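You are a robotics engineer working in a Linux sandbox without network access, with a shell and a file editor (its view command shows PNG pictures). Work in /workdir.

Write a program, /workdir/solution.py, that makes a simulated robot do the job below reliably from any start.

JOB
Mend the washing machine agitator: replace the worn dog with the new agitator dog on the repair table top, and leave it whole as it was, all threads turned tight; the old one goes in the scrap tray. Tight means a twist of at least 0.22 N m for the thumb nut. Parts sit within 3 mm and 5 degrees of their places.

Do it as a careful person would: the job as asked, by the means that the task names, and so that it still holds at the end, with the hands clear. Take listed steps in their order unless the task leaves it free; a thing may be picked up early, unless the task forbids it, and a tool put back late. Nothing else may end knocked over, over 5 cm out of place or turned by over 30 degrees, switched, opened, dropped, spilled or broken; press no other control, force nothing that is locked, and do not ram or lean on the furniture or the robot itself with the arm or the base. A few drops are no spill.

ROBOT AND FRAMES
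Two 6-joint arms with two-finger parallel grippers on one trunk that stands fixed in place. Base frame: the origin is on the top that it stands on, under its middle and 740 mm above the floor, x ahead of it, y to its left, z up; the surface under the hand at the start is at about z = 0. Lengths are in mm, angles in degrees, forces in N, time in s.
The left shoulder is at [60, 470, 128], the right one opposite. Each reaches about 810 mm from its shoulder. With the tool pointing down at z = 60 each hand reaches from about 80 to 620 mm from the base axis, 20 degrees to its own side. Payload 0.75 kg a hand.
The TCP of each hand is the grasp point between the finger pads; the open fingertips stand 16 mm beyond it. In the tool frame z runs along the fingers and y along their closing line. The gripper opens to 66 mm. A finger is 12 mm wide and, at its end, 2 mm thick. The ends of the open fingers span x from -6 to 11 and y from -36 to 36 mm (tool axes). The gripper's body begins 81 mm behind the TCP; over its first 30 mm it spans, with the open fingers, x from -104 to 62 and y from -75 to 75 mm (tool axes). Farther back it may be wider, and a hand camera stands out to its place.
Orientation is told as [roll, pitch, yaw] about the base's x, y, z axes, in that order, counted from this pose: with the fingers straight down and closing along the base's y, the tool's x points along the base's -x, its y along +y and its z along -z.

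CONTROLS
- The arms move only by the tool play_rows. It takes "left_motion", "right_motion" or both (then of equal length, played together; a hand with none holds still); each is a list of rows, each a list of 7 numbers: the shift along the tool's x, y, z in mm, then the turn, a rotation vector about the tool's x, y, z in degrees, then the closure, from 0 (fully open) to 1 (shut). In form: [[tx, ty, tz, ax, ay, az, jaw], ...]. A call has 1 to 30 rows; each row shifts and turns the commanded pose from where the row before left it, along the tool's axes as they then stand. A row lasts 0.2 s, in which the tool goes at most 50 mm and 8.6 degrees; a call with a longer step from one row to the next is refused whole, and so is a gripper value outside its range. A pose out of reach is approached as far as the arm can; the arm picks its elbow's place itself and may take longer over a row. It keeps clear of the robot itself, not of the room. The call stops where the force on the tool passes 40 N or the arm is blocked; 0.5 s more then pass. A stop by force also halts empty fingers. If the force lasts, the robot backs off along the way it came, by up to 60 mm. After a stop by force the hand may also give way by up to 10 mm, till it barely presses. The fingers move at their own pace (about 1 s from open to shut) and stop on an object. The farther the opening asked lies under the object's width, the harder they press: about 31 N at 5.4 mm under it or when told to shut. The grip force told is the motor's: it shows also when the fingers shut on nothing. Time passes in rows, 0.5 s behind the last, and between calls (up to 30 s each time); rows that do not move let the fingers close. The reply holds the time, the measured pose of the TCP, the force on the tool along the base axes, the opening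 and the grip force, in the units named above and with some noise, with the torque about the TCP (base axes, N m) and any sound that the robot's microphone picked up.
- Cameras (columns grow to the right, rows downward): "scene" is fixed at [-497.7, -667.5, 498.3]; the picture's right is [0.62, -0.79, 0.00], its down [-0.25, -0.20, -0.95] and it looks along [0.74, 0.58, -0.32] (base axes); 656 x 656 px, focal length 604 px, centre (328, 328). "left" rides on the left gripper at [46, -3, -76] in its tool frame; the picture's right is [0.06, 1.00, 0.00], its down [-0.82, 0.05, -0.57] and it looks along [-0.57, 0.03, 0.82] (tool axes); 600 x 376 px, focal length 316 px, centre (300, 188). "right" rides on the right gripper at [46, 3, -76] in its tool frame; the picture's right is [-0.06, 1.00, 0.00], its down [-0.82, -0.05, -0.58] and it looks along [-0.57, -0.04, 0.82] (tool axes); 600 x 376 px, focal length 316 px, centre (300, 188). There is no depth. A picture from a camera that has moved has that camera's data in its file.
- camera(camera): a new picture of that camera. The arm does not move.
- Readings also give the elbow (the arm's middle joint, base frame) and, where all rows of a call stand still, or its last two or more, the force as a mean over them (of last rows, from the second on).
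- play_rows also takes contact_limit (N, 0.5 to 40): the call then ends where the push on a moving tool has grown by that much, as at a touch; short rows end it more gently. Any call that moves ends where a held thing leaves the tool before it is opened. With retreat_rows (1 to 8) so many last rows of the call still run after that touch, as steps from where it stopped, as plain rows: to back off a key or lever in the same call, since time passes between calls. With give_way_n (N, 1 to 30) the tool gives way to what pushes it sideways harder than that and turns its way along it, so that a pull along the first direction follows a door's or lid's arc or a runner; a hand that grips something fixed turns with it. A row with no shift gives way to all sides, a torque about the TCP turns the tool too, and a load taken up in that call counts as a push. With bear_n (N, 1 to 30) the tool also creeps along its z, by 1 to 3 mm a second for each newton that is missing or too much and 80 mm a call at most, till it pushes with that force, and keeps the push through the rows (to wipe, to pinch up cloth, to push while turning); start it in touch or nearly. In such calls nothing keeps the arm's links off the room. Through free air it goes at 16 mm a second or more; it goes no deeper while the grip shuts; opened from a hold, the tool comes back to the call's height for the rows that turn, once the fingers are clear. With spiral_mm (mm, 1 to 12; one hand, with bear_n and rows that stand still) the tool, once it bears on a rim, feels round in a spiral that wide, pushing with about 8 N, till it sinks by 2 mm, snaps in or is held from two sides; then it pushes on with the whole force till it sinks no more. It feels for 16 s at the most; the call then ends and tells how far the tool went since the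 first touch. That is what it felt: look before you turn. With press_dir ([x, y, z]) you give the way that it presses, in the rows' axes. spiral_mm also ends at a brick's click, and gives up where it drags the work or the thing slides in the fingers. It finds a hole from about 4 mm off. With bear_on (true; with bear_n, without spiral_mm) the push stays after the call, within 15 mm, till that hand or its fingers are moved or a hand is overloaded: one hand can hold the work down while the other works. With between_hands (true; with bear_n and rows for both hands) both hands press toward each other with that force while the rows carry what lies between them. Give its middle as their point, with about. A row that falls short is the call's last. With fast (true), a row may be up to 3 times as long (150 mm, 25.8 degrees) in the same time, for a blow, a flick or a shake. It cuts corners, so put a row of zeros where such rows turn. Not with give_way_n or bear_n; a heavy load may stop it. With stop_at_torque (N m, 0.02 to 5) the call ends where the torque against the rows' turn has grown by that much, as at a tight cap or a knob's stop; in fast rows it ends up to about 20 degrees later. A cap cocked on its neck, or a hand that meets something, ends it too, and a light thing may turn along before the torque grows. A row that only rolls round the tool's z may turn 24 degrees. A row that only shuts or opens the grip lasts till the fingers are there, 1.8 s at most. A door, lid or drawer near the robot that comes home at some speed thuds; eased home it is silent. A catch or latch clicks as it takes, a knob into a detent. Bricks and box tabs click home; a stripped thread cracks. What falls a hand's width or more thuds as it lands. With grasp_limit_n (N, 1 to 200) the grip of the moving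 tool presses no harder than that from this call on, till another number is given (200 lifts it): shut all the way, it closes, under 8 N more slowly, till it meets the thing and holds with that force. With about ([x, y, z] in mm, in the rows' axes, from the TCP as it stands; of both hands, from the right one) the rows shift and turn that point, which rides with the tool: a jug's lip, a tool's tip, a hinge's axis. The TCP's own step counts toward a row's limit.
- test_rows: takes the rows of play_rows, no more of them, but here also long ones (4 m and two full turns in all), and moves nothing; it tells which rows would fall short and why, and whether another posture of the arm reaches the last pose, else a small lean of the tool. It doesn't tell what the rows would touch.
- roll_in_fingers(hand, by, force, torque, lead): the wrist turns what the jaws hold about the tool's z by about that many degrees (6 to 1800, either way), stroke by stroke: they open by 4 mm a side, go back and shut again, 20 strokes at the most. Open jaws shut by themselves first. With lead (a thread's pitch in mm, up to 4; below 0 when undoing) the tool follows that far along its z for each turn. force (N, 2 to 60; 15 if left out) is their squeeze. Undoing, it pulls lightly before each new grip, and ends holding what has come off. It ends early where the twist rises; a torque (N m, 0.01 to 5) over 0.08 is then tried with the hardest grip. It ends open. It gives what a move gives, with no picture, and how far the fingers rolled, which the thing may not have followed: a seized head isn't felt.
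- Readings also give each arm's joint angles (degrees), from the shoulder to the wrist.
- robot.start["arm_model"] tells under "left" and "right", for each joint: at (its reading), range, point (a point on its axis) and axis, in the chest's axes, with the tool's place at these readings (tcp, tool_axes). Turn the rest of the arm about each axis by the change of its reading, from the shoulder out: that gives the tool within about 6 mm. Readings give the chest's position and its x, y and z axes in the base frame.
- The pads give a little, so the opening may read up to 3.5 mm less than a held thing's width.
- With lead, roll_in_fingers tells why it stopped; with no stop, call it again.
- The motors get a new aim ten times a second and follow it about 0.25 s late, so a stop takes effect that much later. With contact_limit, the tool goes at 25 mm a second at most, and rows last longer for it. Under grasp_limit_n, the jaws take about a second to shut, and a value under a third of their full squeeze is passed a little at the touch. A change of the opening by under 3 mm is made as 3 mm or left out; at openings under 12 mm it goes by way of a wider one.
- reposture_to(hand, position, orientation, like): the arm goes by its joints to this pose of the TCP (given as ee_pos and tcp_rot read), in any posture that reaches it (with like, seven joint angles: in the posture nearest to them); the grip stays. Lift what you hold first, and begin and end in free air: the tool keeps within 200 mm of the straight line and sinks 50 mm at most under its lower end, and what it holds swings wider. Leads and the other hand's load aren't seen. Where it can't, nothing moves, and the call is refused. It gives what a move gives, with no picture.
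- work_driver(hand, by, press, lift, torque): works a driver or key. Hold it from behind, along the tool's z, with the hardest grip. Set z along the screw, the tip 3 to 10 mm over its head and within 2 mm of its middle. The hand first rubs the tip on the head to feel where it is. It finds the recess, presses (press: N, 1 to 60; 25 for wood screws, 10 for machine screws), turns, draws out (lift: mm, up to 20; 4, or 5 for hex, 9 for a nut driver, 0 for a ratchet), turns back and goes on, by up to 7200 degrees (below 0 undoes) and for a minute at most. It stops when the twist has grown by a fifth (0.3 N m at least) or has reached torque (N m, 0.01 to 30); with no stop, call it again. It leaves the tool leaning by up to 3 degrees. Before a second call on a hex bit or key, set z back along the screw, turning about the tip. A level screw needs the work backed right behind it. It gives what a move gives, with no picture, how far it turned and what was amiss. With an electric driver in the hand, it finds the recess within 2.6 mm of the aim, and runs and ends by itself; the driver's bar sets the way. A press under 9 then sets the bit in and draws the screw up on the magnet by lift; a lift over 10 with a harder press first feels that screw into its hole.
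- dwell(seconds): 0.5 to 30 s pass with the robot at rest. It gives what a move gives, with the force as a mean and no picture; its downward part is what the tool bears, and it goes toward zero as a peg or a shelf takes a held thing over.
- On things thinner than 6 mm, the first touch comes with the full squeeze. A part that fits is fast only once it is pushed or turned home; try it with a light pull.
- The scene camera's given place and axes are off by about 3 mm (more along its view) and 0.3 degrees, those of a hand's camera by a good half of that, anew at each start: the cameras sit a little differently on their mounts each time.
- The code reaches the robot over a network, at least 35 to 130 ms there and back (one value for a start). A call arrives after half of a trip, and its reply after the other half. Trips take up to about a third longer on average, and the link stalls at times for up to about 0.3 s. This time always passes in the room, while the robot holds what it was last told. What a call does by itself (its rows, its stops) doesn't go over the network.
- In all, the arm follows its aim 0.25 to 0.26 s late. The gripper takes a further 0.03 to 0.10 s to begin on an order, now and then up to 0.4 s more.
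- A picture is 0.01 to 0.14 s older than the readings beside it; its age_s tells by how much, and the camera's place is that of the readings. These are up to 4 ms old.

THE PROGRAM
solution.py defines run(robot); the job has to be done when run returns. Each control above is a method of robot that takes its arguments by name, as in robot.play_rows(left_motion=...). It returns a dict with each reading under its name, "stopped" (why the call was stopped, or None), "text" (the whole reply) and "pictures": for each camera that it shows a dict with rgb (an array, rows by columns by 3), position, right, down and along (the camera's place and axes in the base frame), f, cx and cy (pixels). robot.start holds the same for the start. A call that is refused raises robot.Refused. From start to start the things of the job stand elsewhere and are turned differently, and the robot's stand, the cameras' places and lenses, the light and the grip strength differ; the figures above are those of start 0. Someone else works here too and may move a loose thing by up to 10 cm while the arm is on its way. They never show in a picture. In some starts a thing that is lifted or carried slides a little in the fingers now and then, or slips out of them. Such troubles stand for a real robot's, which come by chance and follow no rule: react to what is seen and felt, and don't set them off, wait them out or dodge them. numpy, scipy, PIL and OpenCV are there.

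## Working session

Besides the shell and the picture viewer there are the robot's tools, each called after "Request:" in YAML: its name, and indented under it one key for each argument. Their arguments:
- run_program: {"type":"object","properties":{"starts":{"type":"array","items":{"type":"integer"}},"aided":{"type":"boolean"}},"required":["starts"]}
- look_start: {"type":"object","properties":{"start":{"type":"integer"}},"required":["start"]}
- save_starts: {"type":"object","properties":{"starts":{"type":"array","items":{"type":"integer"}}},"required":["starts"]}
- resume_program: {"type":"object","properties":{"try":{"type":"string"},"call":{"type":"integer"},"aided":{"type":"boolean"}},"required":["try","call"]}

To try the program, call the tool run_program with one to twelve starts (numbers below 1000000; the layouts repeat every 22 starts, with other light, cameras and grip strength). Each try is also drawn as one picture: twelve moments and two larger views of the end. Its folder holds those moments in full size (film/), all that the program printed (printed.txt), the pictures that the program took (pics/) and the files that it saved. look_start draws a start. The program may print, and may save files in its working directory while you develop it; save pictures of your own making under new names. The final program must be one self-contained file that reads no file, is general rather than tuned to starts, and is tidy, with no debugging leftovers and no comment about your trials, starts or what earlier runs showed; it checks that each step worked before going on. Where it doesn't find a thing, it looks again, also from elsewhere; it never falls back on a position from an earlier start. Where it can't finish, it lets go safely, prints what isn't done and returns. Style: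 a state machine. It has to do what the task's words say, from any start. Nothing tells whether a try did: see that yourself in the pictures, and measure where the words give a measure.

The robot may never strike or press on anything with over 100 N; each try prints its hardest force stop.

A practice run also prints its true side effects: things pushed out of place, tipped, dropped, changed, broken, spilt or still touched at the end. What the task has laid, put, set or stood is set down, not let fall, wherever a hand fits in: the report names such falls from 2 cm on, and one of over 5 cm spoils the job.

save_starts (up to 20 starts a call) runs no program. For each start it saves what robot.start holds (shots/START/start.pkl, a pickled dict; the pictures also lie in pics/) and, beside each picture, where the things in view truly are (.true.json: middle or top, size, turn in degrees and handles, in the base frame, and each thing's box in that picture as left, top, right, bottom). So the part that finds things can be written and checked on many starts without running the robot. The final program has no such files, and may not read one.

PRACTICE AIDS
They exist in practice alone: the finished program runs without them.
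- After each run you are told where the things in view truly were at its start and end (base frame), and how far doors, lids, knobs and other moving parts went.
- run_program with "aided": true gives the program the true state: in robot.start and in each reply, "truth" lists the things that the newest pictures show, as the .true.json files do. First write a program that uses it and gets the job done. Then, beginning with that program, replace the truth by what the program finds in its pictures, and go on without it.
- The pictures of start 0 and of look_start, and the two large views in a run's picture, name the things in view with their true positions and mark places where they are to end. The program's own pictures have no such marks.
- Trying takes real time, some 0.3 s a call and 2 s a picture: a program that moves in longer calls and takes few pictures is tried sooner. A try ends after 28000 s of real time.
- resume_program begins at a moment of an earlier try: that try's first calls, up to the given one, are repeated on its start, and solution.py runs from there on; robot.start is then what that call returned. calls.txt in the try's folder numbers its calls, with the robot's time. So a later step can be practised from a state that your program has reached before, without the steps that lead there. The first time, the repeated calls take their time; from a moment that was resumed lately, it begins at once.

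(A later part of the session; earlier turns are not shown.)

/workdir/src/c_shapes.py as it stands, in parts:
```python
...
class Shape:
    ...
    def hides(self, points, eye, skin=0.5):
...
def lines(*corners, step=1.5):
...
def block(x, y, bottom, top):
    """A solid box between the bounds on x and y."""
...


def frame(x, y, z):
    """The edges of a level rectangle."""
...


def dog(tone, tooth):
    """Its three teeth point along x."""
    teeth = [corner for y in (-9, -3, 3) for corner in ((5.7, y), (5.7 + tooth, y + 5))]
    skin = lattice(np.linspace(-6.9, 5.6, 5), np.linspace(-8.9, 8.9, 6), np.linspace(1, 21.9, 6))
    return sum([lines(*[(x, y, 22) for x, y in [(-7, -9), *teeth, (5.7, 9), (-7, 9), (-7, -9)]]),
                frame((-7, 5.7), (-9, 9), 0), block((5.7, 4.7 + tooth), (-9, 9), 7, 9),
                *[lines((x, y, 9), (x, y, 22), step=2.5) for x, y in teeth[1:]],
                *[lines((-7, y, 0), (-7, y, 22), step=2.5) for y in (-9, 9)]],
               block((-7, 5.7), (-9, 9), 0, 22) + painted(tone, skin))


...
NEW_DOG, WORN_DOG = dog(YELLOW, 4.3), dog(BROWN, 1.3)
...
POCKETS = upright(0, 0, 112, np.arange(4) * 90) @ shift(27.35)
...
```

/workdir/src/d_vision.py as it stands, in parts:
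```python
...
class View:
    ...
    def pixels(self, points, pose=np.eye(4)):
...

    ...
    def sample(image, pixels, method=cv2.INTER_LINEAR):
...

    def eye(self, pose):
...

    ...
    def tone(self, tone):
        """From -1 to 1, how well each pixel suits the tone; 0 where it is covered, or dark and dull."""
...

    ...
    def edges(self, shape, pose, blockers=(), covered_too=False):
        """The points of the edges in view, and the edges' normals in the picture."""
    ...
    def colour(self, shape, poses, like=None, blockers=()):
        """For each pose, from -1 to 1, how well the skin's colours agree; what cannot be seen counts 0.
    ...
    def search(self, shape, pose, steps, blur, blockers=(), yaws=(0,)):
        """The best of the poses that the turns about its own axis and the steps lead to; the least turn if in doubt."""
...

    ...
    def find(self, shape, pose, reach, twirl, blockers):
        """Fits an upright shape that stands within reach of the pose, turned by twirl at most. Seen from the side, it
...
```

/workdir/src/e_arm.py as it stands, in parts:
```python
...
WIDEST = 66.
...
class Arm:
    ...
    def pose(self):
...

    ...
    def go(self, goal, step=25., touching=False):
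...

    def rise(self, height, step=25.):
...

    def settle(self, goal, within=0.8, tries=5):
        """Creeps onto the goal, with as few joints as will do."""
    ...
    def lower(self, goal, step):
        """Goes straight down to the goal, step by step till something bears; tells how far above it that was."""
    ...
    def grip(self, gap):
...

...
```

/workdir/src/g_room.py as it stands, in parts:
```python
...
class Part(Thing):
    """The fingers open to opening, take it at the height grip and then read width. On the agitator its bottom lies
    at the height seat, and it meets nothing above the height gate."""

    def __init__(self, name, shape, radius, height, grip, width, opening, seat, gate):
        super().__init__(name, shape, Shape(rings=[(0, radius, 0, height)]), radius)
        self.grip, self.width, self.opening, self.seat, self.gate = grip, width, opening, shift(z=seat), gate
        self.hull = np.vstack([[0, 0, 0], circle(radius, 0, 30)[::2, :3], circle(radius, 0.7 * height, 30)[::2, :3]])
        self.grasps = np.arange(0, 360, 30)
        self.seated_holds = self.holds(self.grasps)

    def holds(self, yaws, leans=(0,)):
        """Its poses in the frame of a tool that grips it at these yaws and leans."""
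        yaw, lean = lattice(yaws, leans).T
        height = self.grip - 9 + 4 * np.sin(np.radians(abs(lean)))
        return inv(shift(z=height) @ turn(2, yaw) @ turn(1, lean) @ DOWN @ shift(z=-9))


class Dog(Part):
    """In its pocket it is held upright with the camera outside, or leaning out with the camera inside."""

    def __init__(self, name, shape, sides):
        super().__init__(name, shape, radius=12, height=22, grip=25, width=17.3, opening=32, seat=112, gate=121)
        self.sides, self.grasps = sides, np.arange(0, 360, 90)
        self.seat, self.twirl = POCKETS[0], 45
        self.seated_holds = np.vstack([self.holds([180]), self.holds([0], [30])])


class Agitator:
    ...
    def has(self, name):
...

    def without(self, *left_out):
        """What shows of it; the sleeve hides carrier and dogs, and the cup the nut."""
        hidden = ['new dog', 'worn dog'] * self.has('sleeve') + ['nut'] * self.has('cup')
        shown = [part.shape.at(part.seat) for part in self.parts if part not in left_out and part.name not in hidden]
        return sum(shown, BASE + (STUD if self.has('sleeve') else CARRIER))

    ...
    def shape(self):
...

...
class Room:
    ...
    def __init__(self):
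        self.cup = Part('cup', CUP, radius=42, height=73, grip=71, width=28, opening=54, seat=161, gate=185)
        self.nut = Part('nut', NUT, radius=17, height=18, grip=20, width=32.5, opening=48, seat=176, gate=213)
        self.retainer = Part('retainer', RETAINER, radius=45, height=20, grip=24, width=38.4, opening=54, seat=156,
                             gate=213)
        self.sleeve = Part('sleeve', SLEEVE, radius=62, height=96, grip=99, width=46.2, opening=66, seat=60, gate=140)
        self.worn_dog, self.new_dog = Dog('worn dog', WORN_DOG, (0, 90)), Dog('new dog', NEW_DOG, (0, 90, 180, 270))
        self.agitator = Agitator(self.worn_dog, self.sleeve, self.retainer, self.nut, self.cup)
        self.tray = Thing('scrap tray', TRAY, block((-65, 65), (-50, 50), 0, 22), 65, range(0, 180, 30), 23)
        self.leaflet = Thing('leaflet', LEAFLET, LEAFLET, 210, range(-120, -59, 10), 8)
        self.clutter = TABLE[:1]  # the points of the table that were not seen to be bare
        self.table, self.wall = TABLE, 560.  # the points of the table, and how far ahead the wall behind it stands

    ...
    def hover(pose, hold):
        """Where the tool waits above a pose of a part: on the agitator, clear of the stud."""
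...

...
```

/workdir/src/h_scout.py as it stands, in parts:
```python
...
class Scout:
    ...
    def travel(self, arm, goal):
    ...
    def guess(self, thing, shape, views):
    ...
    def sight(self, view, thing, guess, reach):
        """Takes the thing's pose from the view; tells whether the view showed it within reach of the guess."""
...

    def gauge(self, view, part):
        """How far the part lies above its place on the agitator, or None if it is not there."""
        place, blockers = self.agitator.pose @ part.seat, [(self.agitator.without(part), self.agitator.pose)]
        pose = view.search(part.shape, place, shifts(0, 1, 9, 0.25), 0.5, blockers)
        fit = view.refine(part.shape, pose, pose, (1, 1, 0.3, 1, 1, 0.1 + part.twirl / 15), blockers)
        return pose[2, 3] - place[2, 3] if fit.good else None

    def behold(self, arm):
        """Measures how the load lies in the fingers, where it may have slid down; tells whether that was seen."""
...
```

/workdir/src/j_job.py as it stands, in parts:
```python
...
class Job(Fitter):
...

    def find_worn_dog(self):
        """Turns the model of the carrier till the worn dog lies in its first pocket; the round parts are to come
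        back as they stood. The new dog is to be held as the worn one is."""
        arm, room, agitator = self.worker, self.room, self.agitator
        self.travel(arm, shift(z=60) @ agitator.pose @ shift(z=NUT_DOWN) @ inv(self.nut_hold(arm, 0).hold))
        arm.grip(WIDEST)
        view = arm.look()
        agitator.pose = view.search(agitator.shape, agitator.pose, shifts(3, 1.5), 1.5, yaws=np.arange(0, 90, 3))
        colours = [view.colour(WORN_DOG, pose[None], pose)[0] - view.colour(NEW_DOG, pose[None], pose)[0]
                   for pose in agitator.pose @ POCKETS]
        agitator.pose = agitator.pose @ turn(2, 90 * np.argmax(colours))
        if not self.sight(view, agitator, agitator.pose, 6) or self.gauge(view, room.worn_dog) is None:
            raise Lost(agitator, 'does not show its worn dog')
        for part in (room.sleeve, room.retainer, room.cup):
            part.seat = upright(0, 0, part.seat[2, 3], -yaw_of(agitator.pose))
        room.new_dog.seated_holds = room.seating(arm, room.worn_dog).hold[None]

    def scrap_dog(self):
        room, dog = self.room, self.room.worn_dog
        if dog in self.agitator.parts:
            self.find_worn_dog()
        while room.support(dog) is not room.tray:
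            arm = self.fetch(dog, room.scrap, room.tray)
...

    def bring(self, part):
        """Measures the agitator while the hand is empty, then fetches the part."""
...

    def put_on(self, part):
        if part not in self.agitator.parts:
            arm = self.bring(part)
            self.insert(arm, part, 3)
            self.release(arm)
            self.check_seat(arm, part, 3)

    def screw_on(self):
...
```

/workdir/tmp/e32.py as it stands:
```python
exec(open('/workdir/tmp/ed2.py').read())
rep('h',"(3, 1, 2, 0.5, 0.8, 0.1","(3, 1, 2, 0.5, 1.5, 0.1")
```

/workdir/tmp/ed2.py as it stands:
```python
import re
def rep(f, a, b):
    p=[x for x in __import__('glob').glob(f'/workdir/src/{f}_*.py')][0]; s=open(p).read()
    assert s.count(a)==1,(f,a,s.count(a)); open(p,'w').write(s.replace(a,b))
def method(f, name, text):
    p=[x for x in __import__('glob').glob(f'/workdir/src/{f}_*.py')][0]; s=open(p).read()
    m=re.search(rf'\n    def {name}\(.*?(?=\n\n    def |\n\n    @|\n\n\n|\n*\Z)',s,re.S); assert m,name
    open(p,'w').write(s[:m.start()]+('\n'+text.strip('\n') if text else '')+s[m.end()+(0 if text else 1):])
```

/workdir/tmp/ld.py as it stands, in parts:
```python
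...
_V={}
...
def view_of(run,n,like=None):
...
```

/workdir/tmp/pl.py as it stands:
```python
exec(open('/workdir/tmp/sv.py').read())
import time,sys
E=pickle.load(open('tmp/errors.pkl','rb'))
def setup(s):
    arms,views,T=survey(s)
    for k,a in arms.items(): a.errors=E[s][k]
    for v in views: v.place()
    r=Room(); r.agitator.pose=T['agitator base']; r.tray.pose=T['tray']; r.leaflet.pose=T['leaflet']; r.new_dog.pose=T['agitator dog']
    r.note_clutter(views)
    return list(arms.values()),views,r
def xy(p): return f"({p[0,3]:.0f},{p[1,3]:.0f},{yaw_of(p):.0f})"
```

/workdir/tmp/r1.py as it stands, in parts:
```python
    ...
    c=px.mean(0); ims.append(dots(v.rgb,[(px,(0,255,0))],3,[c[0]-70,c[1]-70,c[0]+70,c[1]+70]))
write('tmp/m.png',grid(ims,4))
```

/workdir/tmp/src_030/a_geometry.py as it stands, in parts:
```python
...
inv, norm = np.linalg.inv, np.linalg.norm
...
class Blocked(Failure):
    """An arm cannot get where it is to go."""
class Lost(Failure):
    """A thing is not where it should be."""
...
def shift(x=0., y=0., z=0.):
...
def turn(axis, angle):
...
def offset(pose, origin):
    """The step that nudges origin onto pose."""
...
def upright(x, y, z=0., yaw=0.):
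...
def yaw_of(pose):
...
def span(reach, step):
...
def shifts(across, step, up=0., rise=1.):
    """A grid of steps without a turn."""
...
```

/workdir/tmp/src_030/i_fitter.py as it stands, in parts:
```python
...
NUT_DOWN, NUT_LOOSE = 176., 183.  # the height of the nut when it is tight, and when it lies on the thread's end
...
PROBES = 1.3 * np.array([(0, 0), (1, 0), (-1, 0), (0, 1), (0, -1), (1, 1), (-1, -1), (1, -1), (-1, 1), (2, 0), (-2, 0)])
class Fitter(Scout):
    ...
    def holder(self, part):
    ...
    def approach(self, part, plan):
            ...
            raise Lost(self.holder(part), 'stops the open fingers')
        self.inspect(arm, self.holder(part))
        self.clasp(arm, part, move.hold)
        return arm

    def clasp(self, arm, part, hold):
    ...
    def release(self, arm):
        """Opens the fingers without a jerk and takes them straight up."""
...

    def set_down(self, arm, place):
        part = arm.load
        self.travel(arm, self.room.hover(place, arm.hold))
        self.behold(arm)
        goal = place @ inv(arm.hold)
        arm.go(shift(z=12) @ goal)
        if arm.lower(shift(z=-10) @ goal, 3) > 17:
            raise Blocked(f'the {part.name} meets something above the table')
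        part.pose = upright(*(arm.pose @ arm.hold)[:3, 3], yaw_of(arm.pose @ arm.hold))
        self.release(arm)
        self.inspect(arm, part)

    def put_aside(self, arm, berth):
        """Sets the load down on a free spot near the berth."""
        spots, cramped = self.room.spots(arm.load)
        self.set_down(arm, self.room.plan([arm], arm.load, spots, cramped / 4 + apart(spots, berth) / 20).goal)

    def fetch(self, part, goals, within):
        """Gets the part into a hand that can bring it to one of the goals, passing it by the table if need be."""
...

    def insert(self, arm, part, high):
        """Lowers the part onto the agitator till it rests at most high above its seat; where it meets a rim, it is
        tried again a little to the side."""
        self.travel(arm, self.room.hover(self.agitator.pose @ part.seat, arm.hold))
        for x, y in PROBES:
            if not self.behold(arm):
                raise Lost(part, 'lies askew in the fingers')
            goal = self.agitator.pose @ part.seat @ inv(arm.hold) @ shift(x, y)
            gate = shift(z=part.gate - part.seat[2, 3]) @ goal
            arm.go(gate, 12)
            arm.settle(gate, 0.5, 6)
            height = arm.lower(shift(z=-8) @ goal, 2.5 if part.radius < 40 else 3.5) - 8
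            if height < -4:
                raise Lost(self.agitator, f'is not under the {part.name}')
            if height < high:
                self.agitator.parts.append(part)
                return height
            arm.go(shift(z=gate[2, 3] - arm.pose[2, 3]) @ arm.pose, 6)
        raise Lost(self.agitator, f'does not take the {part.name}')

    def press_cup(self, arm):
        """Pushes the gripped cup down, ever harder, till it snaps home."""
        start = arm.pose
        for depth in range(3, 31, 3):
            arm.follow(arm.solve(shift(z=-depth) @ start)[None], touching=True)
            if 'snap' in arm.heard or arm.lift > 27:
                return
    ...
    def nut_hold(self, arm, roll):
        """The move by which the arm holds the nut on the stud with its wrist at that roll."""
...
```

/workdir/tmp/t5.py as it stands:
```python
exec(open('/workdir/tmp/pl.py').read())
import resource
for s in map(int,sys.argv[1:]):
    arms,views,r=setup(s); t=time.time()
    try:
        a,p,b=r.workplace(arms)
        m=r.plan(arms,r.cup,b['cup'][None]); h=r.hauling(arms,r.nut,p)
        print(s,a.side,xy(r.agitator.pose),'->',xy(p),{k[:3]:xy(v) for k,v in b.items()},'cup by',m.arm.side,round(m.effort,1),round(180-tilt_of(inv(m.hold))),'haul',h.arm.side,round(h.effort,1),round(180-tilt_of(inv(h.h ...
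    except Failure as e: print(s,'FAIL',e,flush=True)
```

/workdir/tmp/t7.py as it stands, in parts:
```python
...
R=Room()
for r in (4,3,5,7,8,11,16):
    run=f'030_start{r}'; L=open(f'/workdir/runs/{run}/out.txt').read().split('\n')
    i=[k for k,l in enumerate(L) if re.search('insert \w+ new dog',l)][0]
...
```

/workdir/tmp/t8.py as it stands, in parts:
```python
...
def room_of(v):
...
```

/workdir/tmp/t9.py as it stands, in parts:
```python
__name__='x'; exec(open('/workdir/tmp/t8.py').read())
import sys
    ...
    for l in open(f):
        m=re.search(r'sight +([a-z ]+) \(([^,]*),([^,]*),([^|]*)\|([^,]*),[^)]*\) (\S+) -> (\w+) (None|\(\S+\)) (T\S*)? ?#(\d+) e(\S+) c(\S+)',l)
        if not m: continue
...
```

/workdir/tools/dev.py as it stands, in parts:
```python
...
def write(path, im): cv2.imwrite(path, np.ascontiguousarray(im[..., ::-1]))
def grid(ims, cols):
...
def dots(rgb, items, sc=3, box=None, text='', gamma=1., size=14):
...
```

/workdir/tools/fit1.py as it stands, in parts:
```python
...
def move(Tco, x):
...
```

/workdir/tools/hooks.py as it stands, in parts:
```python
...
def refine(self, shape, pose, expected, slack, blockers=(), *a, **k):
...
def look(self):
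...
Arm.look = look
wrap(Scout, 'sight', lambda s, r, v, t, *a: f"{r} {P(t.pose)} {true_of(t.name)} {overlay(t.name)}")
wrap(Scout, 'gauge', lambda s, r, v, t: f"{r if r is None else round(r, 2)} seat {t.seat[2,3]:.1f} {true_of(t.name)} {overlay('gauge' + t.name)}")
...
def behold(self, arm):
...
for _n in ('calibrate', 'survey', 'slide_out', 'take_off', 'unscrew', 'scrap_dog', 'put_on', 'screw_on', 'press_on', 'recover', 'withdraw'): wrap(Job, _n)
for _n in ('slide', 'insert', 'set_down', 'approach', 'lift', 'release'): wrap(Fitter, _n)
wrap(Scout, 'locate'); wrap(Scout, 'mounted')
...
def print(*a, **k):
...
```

```bash
cd /workdir; sed -i "s/gauge (\\\\w+ dog) -> /gauge +(\\\\w+ dog) -> /" tmp/t8.py; python3 tmp/t8.py | cut -c1-170; cat > tmp/z2.py <<'E'
__name__='x'; exec(open('/workdir/tmp/t8.py').read())
import sys
# zoomed crops of sights: run:n:thing
ims=[]
for a in sys.argv[1:]:
    run,n,name=a.split(':'); v=view_of(run,int(n)); S,R,T=room_of(v); t=T[name]
    l=[l for l in open(f'/workdir/runs/{run}/out.txt') if f'#{n} ' in l and 'sight' in l][0]
    m=re.search(r'sight +([a-z ]+) \(([^,]*),([^,]*),([^|]*)\|([^,]*),[^)]*\) (\S+) ->',l); g=upright(*map(float,m.groups()[1:5]))
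    ok=S.sight(v,t,g,float(m[6])); pose=t.pose if ok else g
    c=v.pixels(t.shape.skin[:,:3].mean(0)[None],pose)[0]; box=[c[0]-50,c[1]-55,c[0]+50,c[1]+55]
    p=v.pixels(v.edges(t.shape,pose)[0],pose); print(a,ok,pose[:3,3],yaw_of(pose),v.eye(pose))
    ims+=[dots(v.rgb,[],4,box,a[4:],gamma=.6),dots(v.rgb,[(p,(255,0,255))],4,box,'',gamma=.6,size=18)]
write('tmp/m.png',grid(ims,4))
E
python3 tmp/z2.py "030_start18:22:new dog" "030_start18:83:new dog" "030_start18:84:new dog" "030_start18:85:new dog"
```

```text
start10 56 worn dog T(176,214,112|-144,0) old 0.5  seat e0.83 c0.27 [-0.   -0.24  0.01] rim e0.78 c0.53 [0.76 0.86 0.07]
start10 73 new dog T(175,216,112|-146,0) old 2.0  seat e0.84 c0.96 [-0.88 -0.81  0.13] rim e0.75 c0.97 [-2.4  -0.71  0.08]
start13 59 worn dog T(144,-258,112|153,0) old 3.0  seat e0.75 c0.19 [ 0.75 -0.28 -0.01] rim e0.74 c0.38 [ 1.17 -1.33  0.05]
start13 71 new dog T(144,-259,112|153,0) old 1.0  seat e0.88 c0.97 [-0.23 -0.    0.11] rim e0.85 c1.00 [-1.61  0.09  0.14]
start17 59 worn dog T(159,257,112|178,0) old 0.0  seat e0.86 c0.44 [ 0.26  0.54 -0.01] rim e0.91 c0.59 [ 0.08  1.11 -0.  ]
start17 77 new dog T(160,258,112|177,0) old 1.25  seat e0.90 c0.95 [-0.32 -0.    0.06] rim e0.82 c0.99 [-1.77 -0.01  0.17]
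start2 59 worn dog T(147,-268,112|180,0) old None  seat e0.79 c0.05 [ 0.39 -0.05  0.03] rim e0.75 c0.16 [ 0.32 -0.98  0.11]
start2 61 worn dog T(147,-268,112|180,0) old None  seat e0.77 c0.10 [0.48 0.13 0.06] rim e0.73 c0.16 [ 0.25 -1.08  0.04]
start2 63 worn dog T(147,-268,112|180,0) old None  seat e0.78 c0.07 [0.76 0.09 0.05] rim e0.66 c0.13 [ 0.55 -0.95  0.09]
start2 65 worn dog T(147,-268,112|180,0) old 0.5  seat e0.80 c0.08 [ 0.63 -0.01  0.05] rim e0.68 c0.15 [ 0.39 -1.05  0.1 ]
start21 59 worn dog T(172,-161,112|-175,0) old 2.75  seat e0.71 c0.23 [ 0.67 -0.42  0.02] rim e0.70 c0.36 [ 0.57 -1.27  0.03]
start21 77 new dog T(172,-165,112|-171,0) old -0.5  seat e0.84 c0.96 [0.08 0.05 0.19] rim e0.65 c0.98 [-1.46 -0.04  0.13]
start9 59 worn dog T(180,-197,112|177,0) old 2.0  seat e0.61 c0.36 [ 0.38 -0.21  0.05] rim e0.61 c0.49 [ 0.29 -1.2   0.04]
start9 82 new dog T(179,-197,112|175,0) old -3.75  seat e0.72 c0.95 [ 0.47 -0.52  0.14] rim e0.63 c0.97 [-0.86 -0.43  0.13]
start9 83 new dog T(179,-197,112|175,0) old -0.75  seat e0.80 c0.63 [0.08 0.17 0.06] rim e0.67 c0.90 [-1.06 -2.59  0.13]
start1 61 worn dog T(176,211,112|-179,0) old 1.75  seat e0.90 c0.59 [-0.12  0.42 -0.  ] rim e0.82 c0.71 [-0.07  1.1   0.05]
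start11 62 worn dog T(175,223,112|129,0) old -2.25  seat e0.89 c0.39 [ 0.2   0.46 -0.02] rim e0.91 c0.44 [-0.47  0.63  0.03]
start11 79 new dog T(176,223,112|128,0) old 3.25  seat e0.71 c0.85 [-0.93  0.63  0.14] rim e0.61 c0.84 [-2.54  0.86  0.09]
start11 80 new dog T(176,223,112|128,0) old 2.5  seat e0.86 c0.70 [-1.66  0.41  0.08] rim e0.78 c0.96 [-3.88  1.59  0.22]
start16 59 worn dog T(161,236,112|-158,0) old 3.25  seat e0.78 c0.31 [0.6  0.08 0.03] rim e0.84 c0.54 [ 0.91  0.88 -0.  ]
start16 76 new dog T(160,237,112|-161,0) old -3.25  seat e0.86 c0.92 [0.81 0.35 0.05] rim e0.80 c0.99 [-0.6   0.36  0.13]
start18 59 worn dog T(202,-290,112|-144,0) old -0.75  seat e1.00 c0.25 [-0.03 -0.14 -0.01] rim e0.94 c0.30 [-0.64 -0.42  0.06]
start18 62 worn dog T(203,-291,112|-143,0) old 9.0  seat e0.83 c0.26 [ 0.53  0.25 -0.04] rim e0.87 c0.32 [ 0.35  0.33 -0.04]
start18 63 worn dog T(203,-291,112|-143,0) old -1.25  seat e0.95 c0.41 [-0.12  0.7  -0.05] rim e0.91 c0.50 [-0.86  0.54  0.04]
start18 66 worn dog T(203,-292,112|-142,0) old 9.0  seat e0.84 c0.23 [ 0.4   0.38 -0.04] rim e0.79 c0.30 [ 0.32  0.43 -0.03]
start18 67 worn dog T(203,-292,112|-142,0) old -4.0  seat e0.97 c0.37 [ 0.22  0.81 -0.01] rim e0.80 c0.46 [-0.53  0.62  0.05]
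start18 70 worn dog T(203,-291,112|-143,0) old 9.0  seat e0.84 c0.22 [ 0.21  0.28 -0.05] rim e0.79 c0.29 [ 0.1   0.37 -0.04]
start18 71 worn dog T(203,-291,112|-143,0) old -1.5  seat e0.95 c0.39 [-0.17  0.48 -0.02] rim e0.89 c0.48 [-0.85  0.3   0.06]
start18 74 worn dog T(202,-290,112|-144,0) old -5.25  seat e0.80 c0.27 [ 0.15 -0.82 -0.04] rim e0.77 c0.33 [ 0.15 -0.77 -0.03]
start18 75 worn dog T(202,-290,112|-144,0) old 2.5  seat e0.72 c0.37 [-0.21 -0.16  0.01] rim e0.80 c0.54 [-0.99 -0.38  0.03]
start3 59 worn dog T(166,236,112|157,0) old -4.0  seat e0.87 c0.34 [ 0.4   0.59 -0.01] rim e0.88 c0.42 [ 0.04  0.84 -0.01]
start3 76 new dog T(166,233,112|163,0) old 0.5  seat e0.90 c0.87 [-0.09 -0.31  0.2 ] rim e0.71 c0.94 [-1.26 -0.34  0.17]
start4 59 worn dog T(183,-236,112|142,0) old 1.75  seat e0.77 c0.26 [ 0.62 -0.08 -0.  ] rim e0.77 c0.51 [ 1.31 -1.1   0.02]
start4 76 new dog T(186,-238,111|143,56) old 8.0  seat e0.52 c0.99 [-2.18 -0.58  0.04] rim e0.55 c0.63 [ 2.26 -0.75  0.02]
start4 77 new dog T(186,-238,111|143,56) old -7.25  seat e0.62 c0.60 [-1.99  0.62 -0.02] rim e0.64 c0.77 [-2.    1.06 -0.03]
start5 59 worn dog T(178,-233,112|-146,0) old -5.5  seat e0.70 c0.18 [0.41 0.26 0.01] rim e0.76 c0.29 [-0.06 -0.47  0.03]
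start5 71 new dog T(178,-234,112|-146,0) old 0.25  seat e0.88 c0.94 [-0.19 -0.19  0.21] rim e0.63 c0.95 [-1.41 -0.11  0.18]
start7 64 worn dog T(179,230,112|-145,0) old 1.5  seat e0.79 c0.40 [ 0.35 -0.24  0.03] rim e0.66 c0.68 [0.76 0.82 0.05]
start7 81 new dog T(178,231,112|-146,0) old 1.0  seat e0.81 c0.85 [-0.32 -0.12  0.12] rim e0.73 c0.95 [-1.78 -0.01  0.1 ]
start8 59 worn dog T(148,238,112|164,0) old -3.25  seat e0.68 c0.30 [0.33 0.02 0.06] rim e0.82 c0.42 [-0.31  0.43 -0.  ]
start8 76 new dog T(149,238,112|163,0) old 0.5  seat e0.79 c0.96 [-0.28  0.36  0.13] rim e0.68 c0.96 [-1.75  0.42  0.07]
030_start18:22:new dog True [  12.45 -193.29    0.03] 22.713993774702 [  99.24 -196.03  205.8 ]
030_start18:83:new dog True [  11.66 -194.11    0.69] 101.52886667980711 [  1.51 -95.05  67.46]
030_start18:84:new dog True [  12.97 -194.11    1.26] 104.4764500752999 [ -4.03 -90.39  63.61]
030_start18:85:new dog True [   7.53 -192.75    0.53] 90.47781644673353 [  9.93 -97.3   32.77]
```

View /workdir/tmp/m.png

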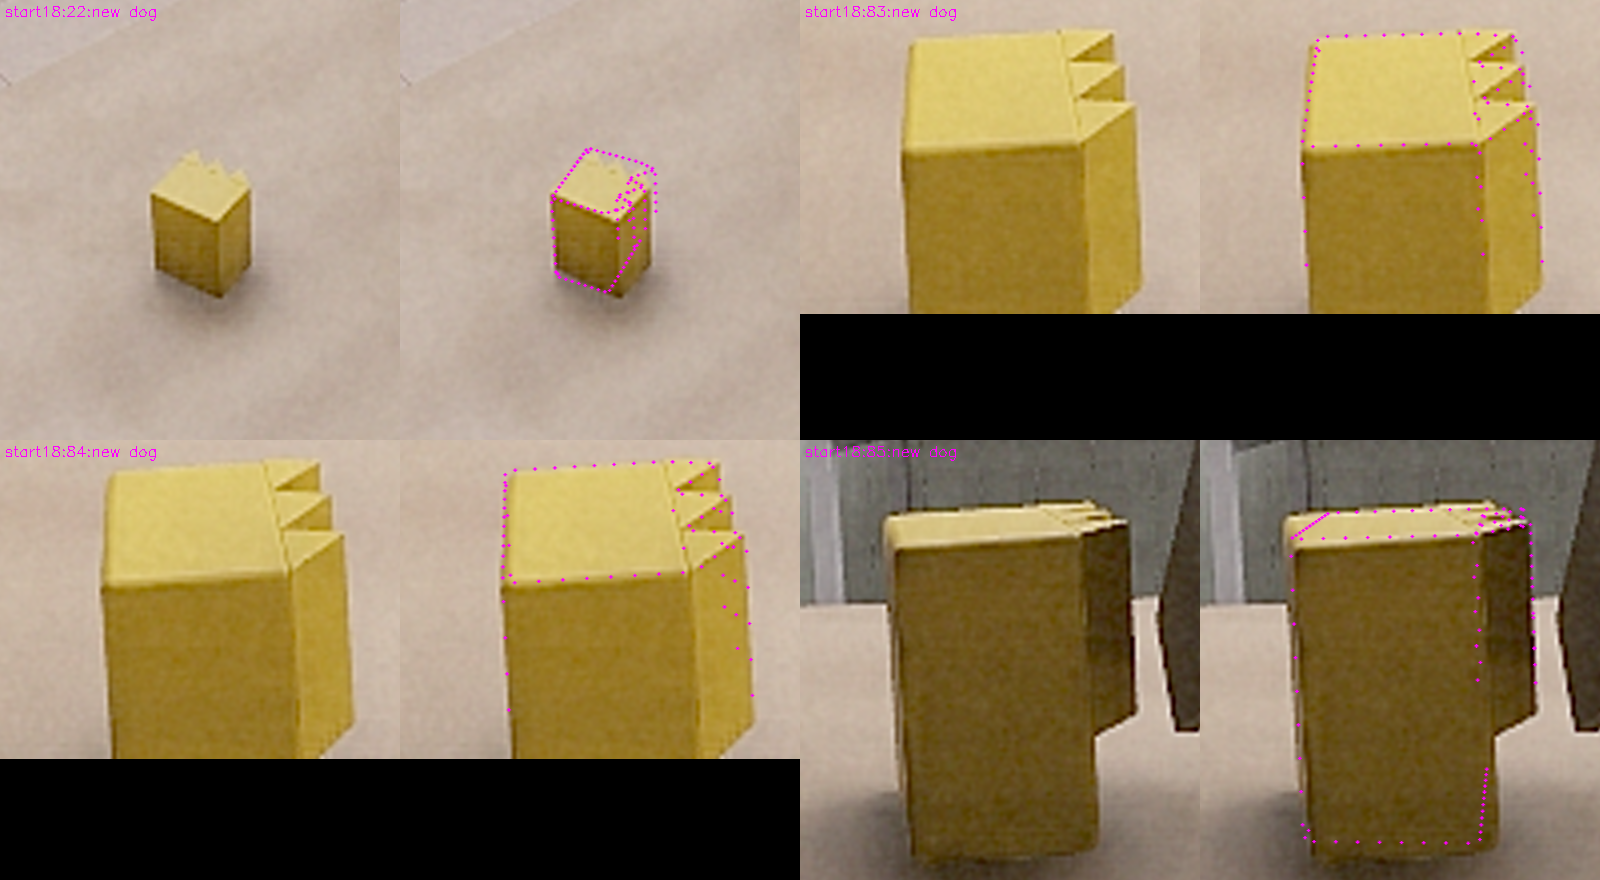

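```bash
cd /workdir; cat > tmp/e33.py <<'E'
exec(open('/workdir/tmp/ed2.py').read())
rep('c','''                frame((-7, 5.7), (-9, 9), 0), block((5.7, 4.7 + tooth), (-9, 9), 7, 9),
                *[lines((x, y, 9), (x, y, 22), step=2.5) for x, y in teeth[1:]],''',
'''                frame((-7, 5.7), (-9, 9), 0), block((5.7, 4.7 + tooth), (-9, 9), 7.5, 9.5),
                *[lines((x, y, 7.5), (x, y, 22), step=2.5) for x, y in teeth[1:]],''')
rep('g','''    at the height seat, and it meets nothing above the height gate."""

''','''    at the height seat, give or take the play, and it meets nothing above the height gate."""

    play, likeness = shifts(0, 1, 9, 0.25), 0.4

''')
rep('g','''    def __init__(self, name, shape, sides):
        super().__init__(name, shape, radius=12, height=22, grip=25, width=17.3, opening=32, seat=112, gate=121)
        self.sides, self.grasps = sides, np.arange(0, 360, 90)
''','''    play = shifts(1.5, 0.5)

    def __init__(self, name, shape, sides, likeness):
        super().__init__(name, shape, radius=12, height=22, grip=25, width=17.3, opening=32, seat=112, gate=121)
        self.sides, self.likeness, self.grasps = sides, likeness, np.arange(0, 360, 90)
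''')
rep('g','''        self.worn_dog, self.new_dog = Dog('worn dog', WORN_DOG, (0, 90)), Dog('new dog', NEW_DOG, (0, 90, 180, 270))
''','''        self.worn_dog = Dog('worn dog', WORN_DOG, sides=(0, 90), likeness=0.4)
        self.new_dog = Dog('new dog', NEW_DOG, sides=(0, 90, 180, 270), likeness=0.65)
''')
method('h','sight','''
    def sight(self, view, thing, guess, reach, turned=True):
        """Takes the thing's pose from the view; tells whether the view showed it within reach of the guess."""
        blockers = self.room.blockers(view, thing)
        sides, twirl = (thing.sides, thing.twirl) if turned else ([0], min(thing.twirl, 4))
        fits = [view.find(thing.shape, guess @ turn(2, side), reach, twirl, blockers) for side in sides]
        fit = max(fits, key=lambda fit: fit.edges + fit.colour / 4 + 0.08 * (fit is fits[0]))
        if fit.good:
            thing.pose = upright(*fit.pose[:3, 3], yaw_of(fit.pose))
        return fit.good
''')
method('h','inspect','''
    def inspect(self, arm, thing, turned=True):
        """Measures the thing afresh from where the arm stands; unless it may be turned, its yaw is nearly known."""
        view = arm.look()
        if not self.sight(view, thing, thing.pose, 14, turned):
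            raise Lost(thing, 'is not where it was')
        return view
''')
method('h','gauge','''
    def gauge(self, view, part):
        """How far the part lies above its place on the agitator, or None if it is not there."""
        place, blockers = self.agitator.pose @ part.seat, [(self.agitator.without(part), self.agitator.pose)]
        pose = view.search(part.shape, place, part.play, 0.5, blockers, span(part.twirl / 15, 3))
        fit = view.refine(part.shape, pose, pose, (1, 1, 0.3, 1, 1, 0.1 + part.twirl / 15), blockers)
        return pose[2, 3] - place[2, 3] if fit.good and fit.edges > part.likeness else None
''')
rep('i','''        self.inspect(arm, self.holder(part))
        self.clasp(arm, part, move.hold)''','''        self.inspect(arm, self.holder(part), turned=False)
        self.clasp(arm, part, move.hold)''')
method('i','set_down','''
    def set_down(self, arm, place):
        """A place that turns out to be blocked is not chosen again."""
        part = arm.load
        try:
            self.travel(arm, self.room.hover(place, arm.hold))
            self.behold(arm)
            goal = place @ inv(arm.hold)
            arm.go(shift(z=18) @ goal)
            if arm.lower(shift(z=-15) @ goal, 3) > 27:
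                raise Blocked(f'the {part.name} meets something above the table')
        except Blocked:
            self.room.clutter = np.vstack([self.room.clutter, place[:3, 3]])
            raise
        part.pose = upright(*(arm.pose @ arm.hold)[:3, 3], yaw_of(arm.pose @ arm.hold))
        self.release(arm)
        self.inspect(arm, part)
''')
method('i','insert','''
    def insert(self, arm, part, high):
        """Lowers the part onto the agitator till it rests at most high above its seat; where it meets a rim, it is
        tried again a little to the side. Only a dog is small enough to leave the agitator in view."""
        def aim(x=0., y=0.):
            if not self.behold(arm):
                raise Lost(part, 'lies askew in the fingers')
            return self.agitator.pose @ part.seat @ inv(arm.hold) @ shift(x, y)

        gate = shift(z=part.gate - part.seat[2, 3])
        self.travel(arm, self.room.hover(self.agitator.pose @ part.seat, arm.hold))
        arm.go(gate @ aim(), 12)
        for probe in PROBES:
            if isinstance(part, Dog):
                self.inspect(arm, self.agitator)
            goal = aim(*probe)
            arm.settle(gate @ goal, 0.5, 6)
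            height = arm.lower(shift(z=-8) @ goal, 2.5 if part.radius < 40 else 3.5) - 8
            if height < -4:
                raise Lost(self.agitator, f'is not under the {part.name}')
            if height < high:
                self.agitator.parts.append(part)
                return height
            arm.rise((gate @ goal - arm.pose)[2, 3], 6)
        raise Lost(self.agitator, f'does not take the {part.name}')
''')
method('j','find_worn_dog','''
    def face_pocket(self):
        """Turns the model of the carrier till its first pocket is the one that holds no new dog. The round parts are
        to come back as they stood."""
        arm, room, agitator = self.worker, self.room, self.agitator
        self.travel(arm, shift(z=60) @ agitator.pose @ shift(z=NUT_DOWN) @ inv(self.nut_hold(arm, 0).hold))
        arm.grip(WIDEST)
        view = self.inspect(arm, agitator)
        yellow = [view.colour(NEW_DOG, pose[None], pose)[0] for pose in agitator.pose @ POCKETS]
        agitator.pose = agitator.pose @ turn(2, 90 * np.argmin(yellow))
        if min(yellow) > 0 or not self.sight(view, agitator, agitator.pose, 6, turned=False):
            raise Lost(agitator, 'does not show which dog is to be changed')
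        for part in (room.sleeve, room.retainer, room.cup):
            part.seat = upright(0, 0, part.seat[2, 3], -yaw_of(agitator.pose))
''')
rep('j',"            self.find_worn_dog()\n","            self.face_pocket()\n")
rep('j','''    def put_on(self, part):
        if part not in self.agitator.parts:
            arm = self.bring(part)
            self.insert(arm, part, 3)
''','''    def put_on(self, part):
        if part not in self.agitator.parts:
            if isinstance(part, Dog):
                self.face_pocket()
            arm = self.bring(part)
            self.insert(arm, part, 2.7)
''')
E
python3 tmp/e33.py; sed -i 's/lambda s, r, v, t, \*a: f"{r} {P(t.pose)}/lambda s, r, v, t, *a: f"{r} {P(t.pose)}/' tools/hooks.py; cat > tmp/t10.py <<'E'
__name__='x'; exec(open('/workdir/tmp/t8.py').read())
for f in sorted(glob.glob('/workdir/runs/029_*/out.txt')+glob.glob('/workdir/runs/030_*/out.txt')):
    run=f.split('/')[-2]; L=open(f).read().split('\n')
    for k,l in enumerate(L):
        m=re.search(r'gauge +(worn dog) -> (\S+) .*T\(.*\|(-?\d+).*\) #(\d+)',l)
        if not m: continue
        v=view_of(run,int(m[4])); S,R,T=room_of(v); A=R.agitator; out=[]
        for y0 in (0,30,60):
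            A.pose=upright(*v.d['things']['agitator'][:3,3],y0); ok=S.sight(v,A,A.pose,14)
            yellow=[v.colour(NEW_DOG,p[None],p)[0] for p in A.pose@POCKETS]
            A.pose=A.pose@turn(2,90*np.argmin(yellow)); ok2=S.sight(v,A,A.pose,6,False)
            out.append(f"{int(ok)}{int(ok2)} {(yaw_of(A.pose)-float(m[3])+180)%360-180:.1f}")
        print(run[4:],out,np.sort(yellow)); break
    _V.clear()
E
python3 tmp/t10.py; python3 tmp/z2.py "030_start18:22:new dog" >/dev/null; python3 tmp/t7.py 2>/dev/null | cut -c1-20,100-
```

```text
start10 ['11 -0.5', '11 -0.5', '11 -0.5'] [-0.71  0.06  0.42  0.87]
start13 ['11 -2.7', '11 -2.7', '11 -2.7'] [-0.71 -0.06  0.52  0.73]
start17 ['11 -0.9', '11 -0.9', '11 -0.9'] [-0.91  0.6   0.72  0.77]
start2 ['11 -1.0', '11 -1.0', '11 -1.0'] [-0.84  0.34  0.62  0.72]
start21 ['11 -1.6', '11 -1.6', '11 -1.6'] [-0.82  0.33  0.49  0.97]
start9 ['11 -0.7', '11 -0.7', '11 -0.7'] [-0.85  0.2   0.51  0.52]
start1 ['11 0.5', '11 0.5', '11 0.5'] [-1.    0.35  0.62  0.67]
start11 ['00 141.0', '01 -5.0', '00 21.0'] [-0.87 -0.44 -0.11  0.13]
start16 ['11 1.2', '11 1.2', '11 1.2'] [-0.82  0.06  0.31  0.74]
start18 ['11 -1.1', '11 -1.1', '11 -1.1'] [-0.35 -0.09  0.46  0.77]
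start3 ['11 0.5', '00 143.0', '01 -0.1'] [-0.51  0.06  0.37  0.58]
start4 ['11 0.5', '11 0.5', '11 0.5'] [-0.67  0.    0.35  0.77]
start5 ['11 -0.1', '11 -0.1', '11 -0.1'] [-0.62  0.35  0.49  0.89]
start7 ['11 -0.5', '11 -0.5', '11 -0.5'] [-0.93 -0.15  0.39  0.74]
start8 ['11 -0.6', '11 -0.6', '11 -0.6'] [-0.91  0.6   0.64  0.94]
4  True [ 0.4   0.74] touch 4.9
3  True [ 0.63  0.13] touch 1.2
5  True [-1.44 -0.81] touch 0.1
7  True [-0.74 -0.87] touch -0.8
8  True [-0.23 -0.09] touch 0.8
11  True [-2.08  0.76] touch 0.0
16  True [ 0.01  0.23] touch -1.3
```

```bash
cd /workdir; cat > tmp/t11.py <<'E'
__name__='x'; exec(open('/workdir/tmp/t8.py').read())
ims=[]
for run,n,y0 in (('030_start11',62,0),('030_start11',62,30),('030_start3',59,30),('030_start3',59,0)):
    v=view_of(run,n); S,R,T=room_of(v); A=R.agitator
    g=upright(*v.d['things']['agitator'][:3,3],y0)
    fit=v.find(A.shape,g,14,45,R.blockers(v,A)); print(run,fit.edges,fit.colour,offset(fit.pose,g),yaw_of(fit.pose)%90,v.d['truth']['worn dog']['yaw']%90)
    sk=A.shape.skin; sk=sk[~A.shape.hides(sk[:,:3],v.eye(fit.pose))]
    for t in np.unique(sk[:,3]): print('   ',t,v.sample(v.tone(t),v.pixels(sk[sk[:,3]==t,:3],fit.pose)[None]).mean().round(2))
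    ims.append(dots(v.rgb,[(v.pixels(v.edges(A.shape,fit.pose)[0],fit.pose),(255,0,255))],1.3))
write('tmp/m.png',grid(ims,2))
E
python3 tmp/t11.py
```

```text
030_start11 0.6912991656734208 -0.13060563510577872 [-0.3   0.42 -0.95  0.   -0.11 40.1 ] 40.09688109455382 39.0
    1.0 0.34
    2.0 0.38
    5.0 0.1
    6.0 -0.94
030_start11 0.6912991656734208 -0.13060563510577872 [-0.3   0.42 -0.95  0.03 -0.11 10.1 ] 40.09688109455585 39.0
    1.0 0.34
    2.0 0.38
    5.0 0.1
    6.0 -0.94
030_start3 0.6993166287015945 -0.12057515170676811 [ 0.58  0.55 -0.72 -0.09 -0.03 37.35] 67.346698578702 67.0
    1.0 0.24
    2.0 0.11
    5.0 0.11
    6.0 -0.94
030_start3 0.6984687868080094 0.07503340278156978 [  0.6    0.59  -0.66  -0.06  -0.07 -22.37] 67.62758414191276 67.0
    1.0 0.24
    2.0 0.53
    5.0 0.28
    6.0 -0.41
```

View /workdir/tmp/m.png

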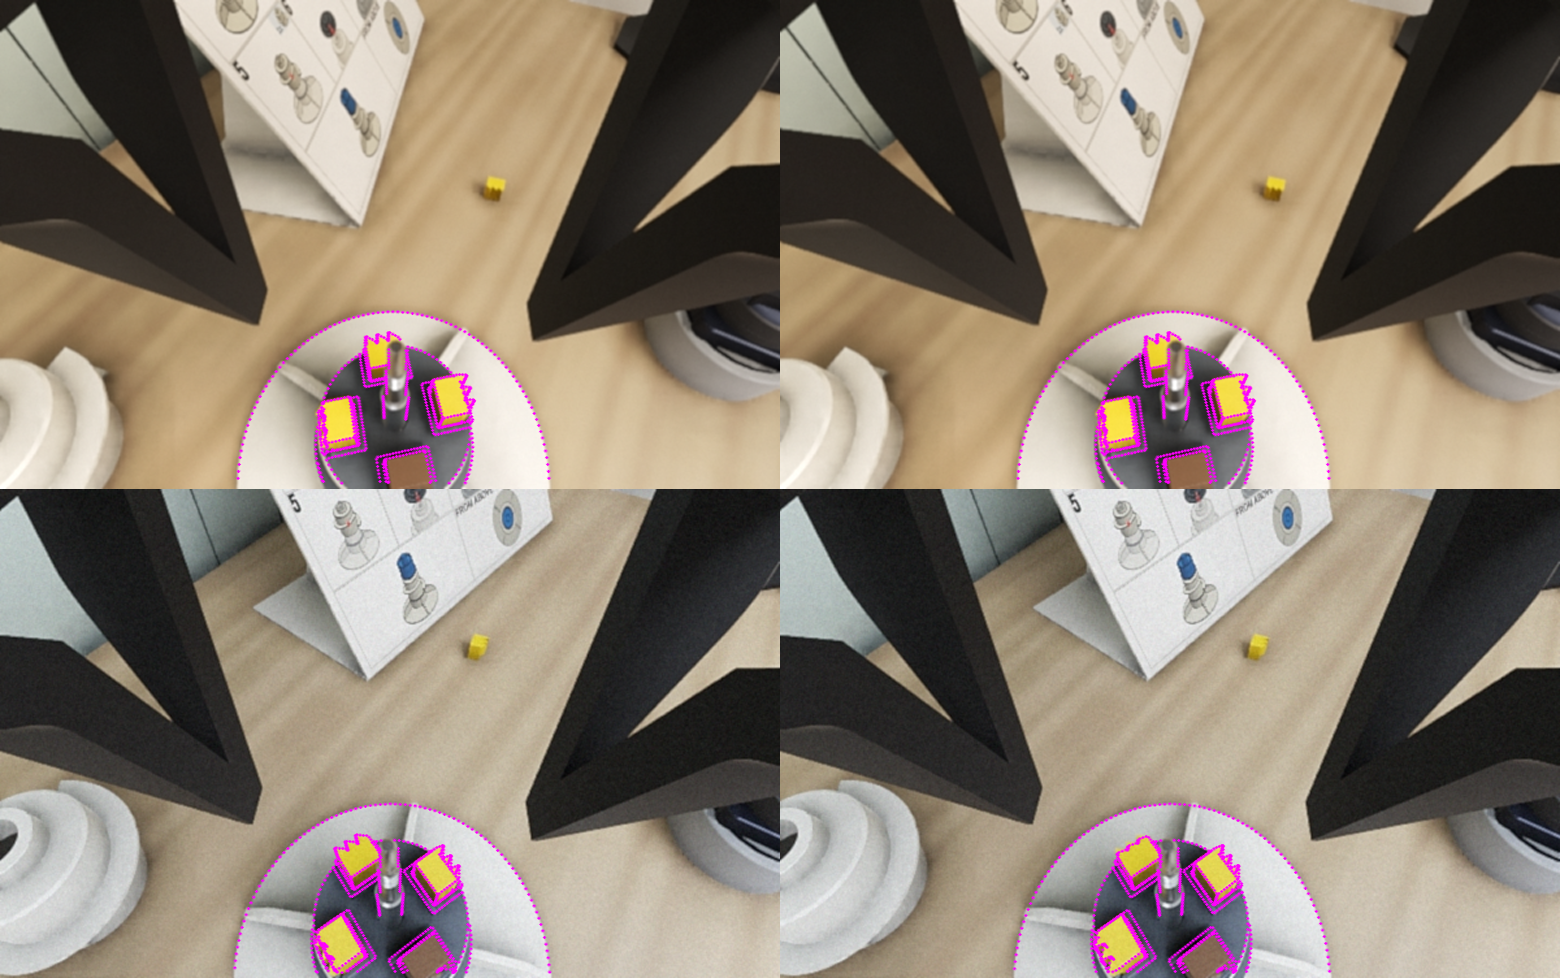

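```bash
cd /workdir; cat > tmp/e34.py <<'E'
exec(open('/workdir/tmp/ed2.py').read())
rep('g','''        """What shows of it; the sleeve hides carrier and dogs, and the cup the nut."""
        hidden = ['new dog', 'worn dog'] * self.has('sleeve') + ['nut'] * self.has('cup')''',
'''        """What shows of it, but for the dog that is changed; the sleeve hides the carrier, and the cup the nut."""
        hidden = ['new dog', 'worn dog'] + ['nut'] * self.has('cup')''')
rep('j',"        self.travel(arm, shift(z=60) @ agitator.pose @ shift(z=NUT_DOWN) @ inv(self.nut_hold(arm, 0).hold))\n",
"        self.travel(arm, agitator.pose @ shift(z=NUT_DOWN + 60) @ inv(self.nut_hold(arm, 0).hold) @ shift(15))\n")
E
python3 tmp/e34.py; python3 tmp/t10.py; (python3 tmp/t5.py 0 1 2 3 4 5 6 7 8 9 10 > tmp/o1.txt 2>&1 & python3 tmp/t5.py 11 12 13 14 15 16 17 18 19 20 21 > tmp/o2.txt 2>&1; wait); cat tmp/o1.txt tmp/o2.txt
```

```text
start10 ['11 -0.3', '11 -0.3', '11 -0.3'] [-0.71  0.04  0.41  0.85]
start13 ['11 -2.6', '11 -2.6', '11 -2.6'] [-0.71 -0.06  0.52  0.72]
start17 ['11 -0.9', '11 -0.9', '11 -0.9'] [-0.91  0.59  0.74  0.77]
start2 ['11 -1.1', '11 -1.1', '11 -1.1'] [-0.84  0.35  0.62  0.71]
start21 ['11 -1.6', '11 -1.6', '11 -1.6'] [-0.82  0.34  0.49  0.96]
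start9 ['11 -0.7', '11 -0.7', '11 -0.7'] [-0.84  0.21  0.52  0.52]
start1 ['11 0.5', '11 0.5', '11 0.5'] [-1.    0.36  0.62  0.67]
start11 ['11 0.9', '11 0.9', '11 0.9'] [-0.47 -0.05  0.42  0.91]
start16 ['11 1.2', '11 1.2', '11 1.2'] [-0.82  0.05  0.31  0.77]
start18 ['11 -1.0', '11 -1.0', '11 -1.0'] [-0.35 -0.1   0.46  0.76]
start3 ['11 0.4', '11 0.4', '11 0.4'] [-0.6   0.45  0.5   0.96]
start4 ['11 0.5', '11 0.5', '11 0.5'] [-0.67  0.    0.35  0.77]
start5 ['11 -0.1', '11 -0.1', '11 -0.1'] [-0.62  0.36  0.49  0.9 ]
start7 ['11 -0.5', '11 -0.5', '11 -0.5'] [-0.93 -0.15  0.39  0.74]
start8 ['11 -0.7', '11 -0.7', '11 -0.7'] [-0.9   0.58  0.64  0.95]
0 right (199,-99,-104) -> (249,-279,-104) {'sle': '(290,-575,180)', 'ret': '(290,-50,-60)', 'nut': '(340,-425,120)', 'cup': '(165,-600,180)'} cup by right 1.6 0 haul right 1.0 10 24s 222
1 left (142,231,-90) -> (202,221,-90) {'sle': '(415,325,-60)', 'ret': '(415,525,-0)', 'nut': '(340,600,-60)', 'cup': '(390,200,60)'} cup by left 1.7 15 haul left 1.4 10 5s 243
2 right (86,-255,-90) -> (176,-255,-90) {'sle': '(415,-200,-120)', 'ret': '(290,-50,-120)', 'nut': '(190,-600,180)', 'cup': '(440,-50,60)'} cup by right 2.9 15 haul right 7.3 20 3s 243
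3 left (103,222,-113) -> (203,212,-113) {'sle': '(415,325,-60)', 'ret': '(415,500,-0)', 'nut': '(240,400,-0)', 'cup': '(390,150,-0)'} cup by left 2.5 15 haul left 2.1 20 5s 243
4 right (131,-230,-128) -> (201,-220,-128) {'sle': '(440,-200,-120)', 'ret': '(215,-600,120)', 'nut': '(265,-375,60)', 'cup': '(315,-75,-60)'} cup by right 1.6 15 haul right 1.8 10 5s 289
5 right (107,-213,-58) -> (207,-203,-58) {'sle': '(440,-250,-60)', 'ret': '(215,-600,180)', 'nut': '(265,-375,-60)', 'cup': '(365,-100,60)'} cup by right 2.4 15 haul right 1.4 20 4s 289
6 left (249,17,-87) -> (239,67,-87) {'sle': '(290,450,-0)', 'ret': '(215,300,-60)', 'nut': '(440,400,-60)', 'cup': '(390,600,60)'} cup by left 1.6 15 haul left 0.4 0 5s 289
7 left (203,244,-55) -> (203,244,-55) {'sle': '(440,250,-60)', 'ret': '(440,425,60)', 'nut': '(390,575,-0)', 'cup': '(365,350,-60)'} cup by left 0.1 0 haul left 0.1 0 8s 289
8 left (166,186,-106) -> (186,246,-106) {'sle': '(290,600,-0)', 'ret': '(440,575,-120)', 'nut': '(240,425,-60)', 'cup': '(440,325,60)'} cup by left 1.6 0 haul left 2.1 10 5s 289
9 right (197,-115,-95) -> (247,-105,-95) {'sle': '(240,-600,180)', 'ret': '(140,-275,-60)', 'nut': '(440,-75,-120)', 'cup': '(265,-450,-120)'} cup by right 1.1 0 haul right 4.2 10 6s 289
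10 left (204,224,-54) -> (204,224,-54) {'sle': '(415,350,-0)', 'ret': '(440,525,60)', 'nut': '(240,400,-60)', 'cup': '(315,50,-60)'} cup by left 0.2 0 haul left 0.0 0 10s 289
11 left (77,231,-143) -> (197,231,-143) {'sle': '(415,325,-120)', 'ret': '(415,500,-60)', 'nut': '(340,600,-60)', 'cup': '(365,175,-0)'} cup by left 3.3 30 haul left 4.3 30 4s 220
12 left (195,7,-106) -> (235,97,-106) {'sle': '(340,500,-60)', 'ret': '(165,300,-120)', 'nut': '(440,300,-120)', 'cup': '(440,150,60)'} cup by left 2.5 15 haul left 5.9 20 6s 296
13 right (131,-220,-118) -> (171,-260,-118) {'sle': '(215,-600,120)', 'ret': '(415,-75,-120)', 'nut': '(290,-125,180)', 'cup': '(390,75,180)'} cup by right 3.2 30 haul right 4.7 10 1s 296
14 left (91,212,-125) -> (201,212,-125) {'sle': '(415,325,-120)', 'ret': '(415,500,-60)', 'nut': '(315,600,-60)', 'cup': '(390,150,60)'} cup by left 3.3 30 haul left 2.0 30 5s 296
15 right (216,-103,-117) -> (236,-133,-117) {'sle': '(440,-175,-60)', 'ret': '(190,-600,120)', 'nut': '(140,-300,-60)', 'cup': '(415,-25,-120)'} cup by right 1.0 0 haul right 0.9 0 6s 296
16 left (150,235,-68) -> (200,225,-68) {'sle': '(415,325,-60)', 'ret': '(440,600,60)', 'nut': '(440,475,120)', 'cup': '(365,150,-60)'} cup by left 1.0 0 haul left 1.5 10 5s 296
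17 left (83,201,-91) -> (183,241,-91) {'sle': '(415,300,-60)', 'ret': '(415,475,-60)', 'nut': '(290,400,-120)', 'cup': '(365,600,-60)'} cup by left 3.2 30 haul left 2.3 30 4s 296
18 right (211,-142,-57) -> (281,-122,-57) {'sle': '(290,-375,-120)', 'ret': '(265,-550,-120)', 'nut': '(165,-275,60)', 'cup': '(365,-500,-120)'} cup by right 0.4 0 haul right 0.5 0 16s 296
19 right (194,-45,-94) -> (234,-155,-94) {'sle': '(240,-600,180)', 'ret': '(265,-425,-120)', 'nut': '(315,-325,-120)', 'cup': '(390,-25,180)'} cup by right 2.2 15 haul right 1.5 20 6s 296
20 left (152,211,-109) -> (172,261,-109) {'sle': '(415,350,-60)', 'ret': '(440,550,-0)', 'nut': '(315,600,-0)', 'cup': '(190,25,-60)'} cup by left 2.4 15 haul left 4.1 10 3s 296
21 right (36,-238,-86) -> (206,-138,-86) {'sle': '(240,-600,180)', 'ret': '(240,-425,-120)', 'nut': '(140,-300,60)', 'cup': '(365,0,180)'} cup by right 4.2 30 haul right 7.2 40 3s 296
```

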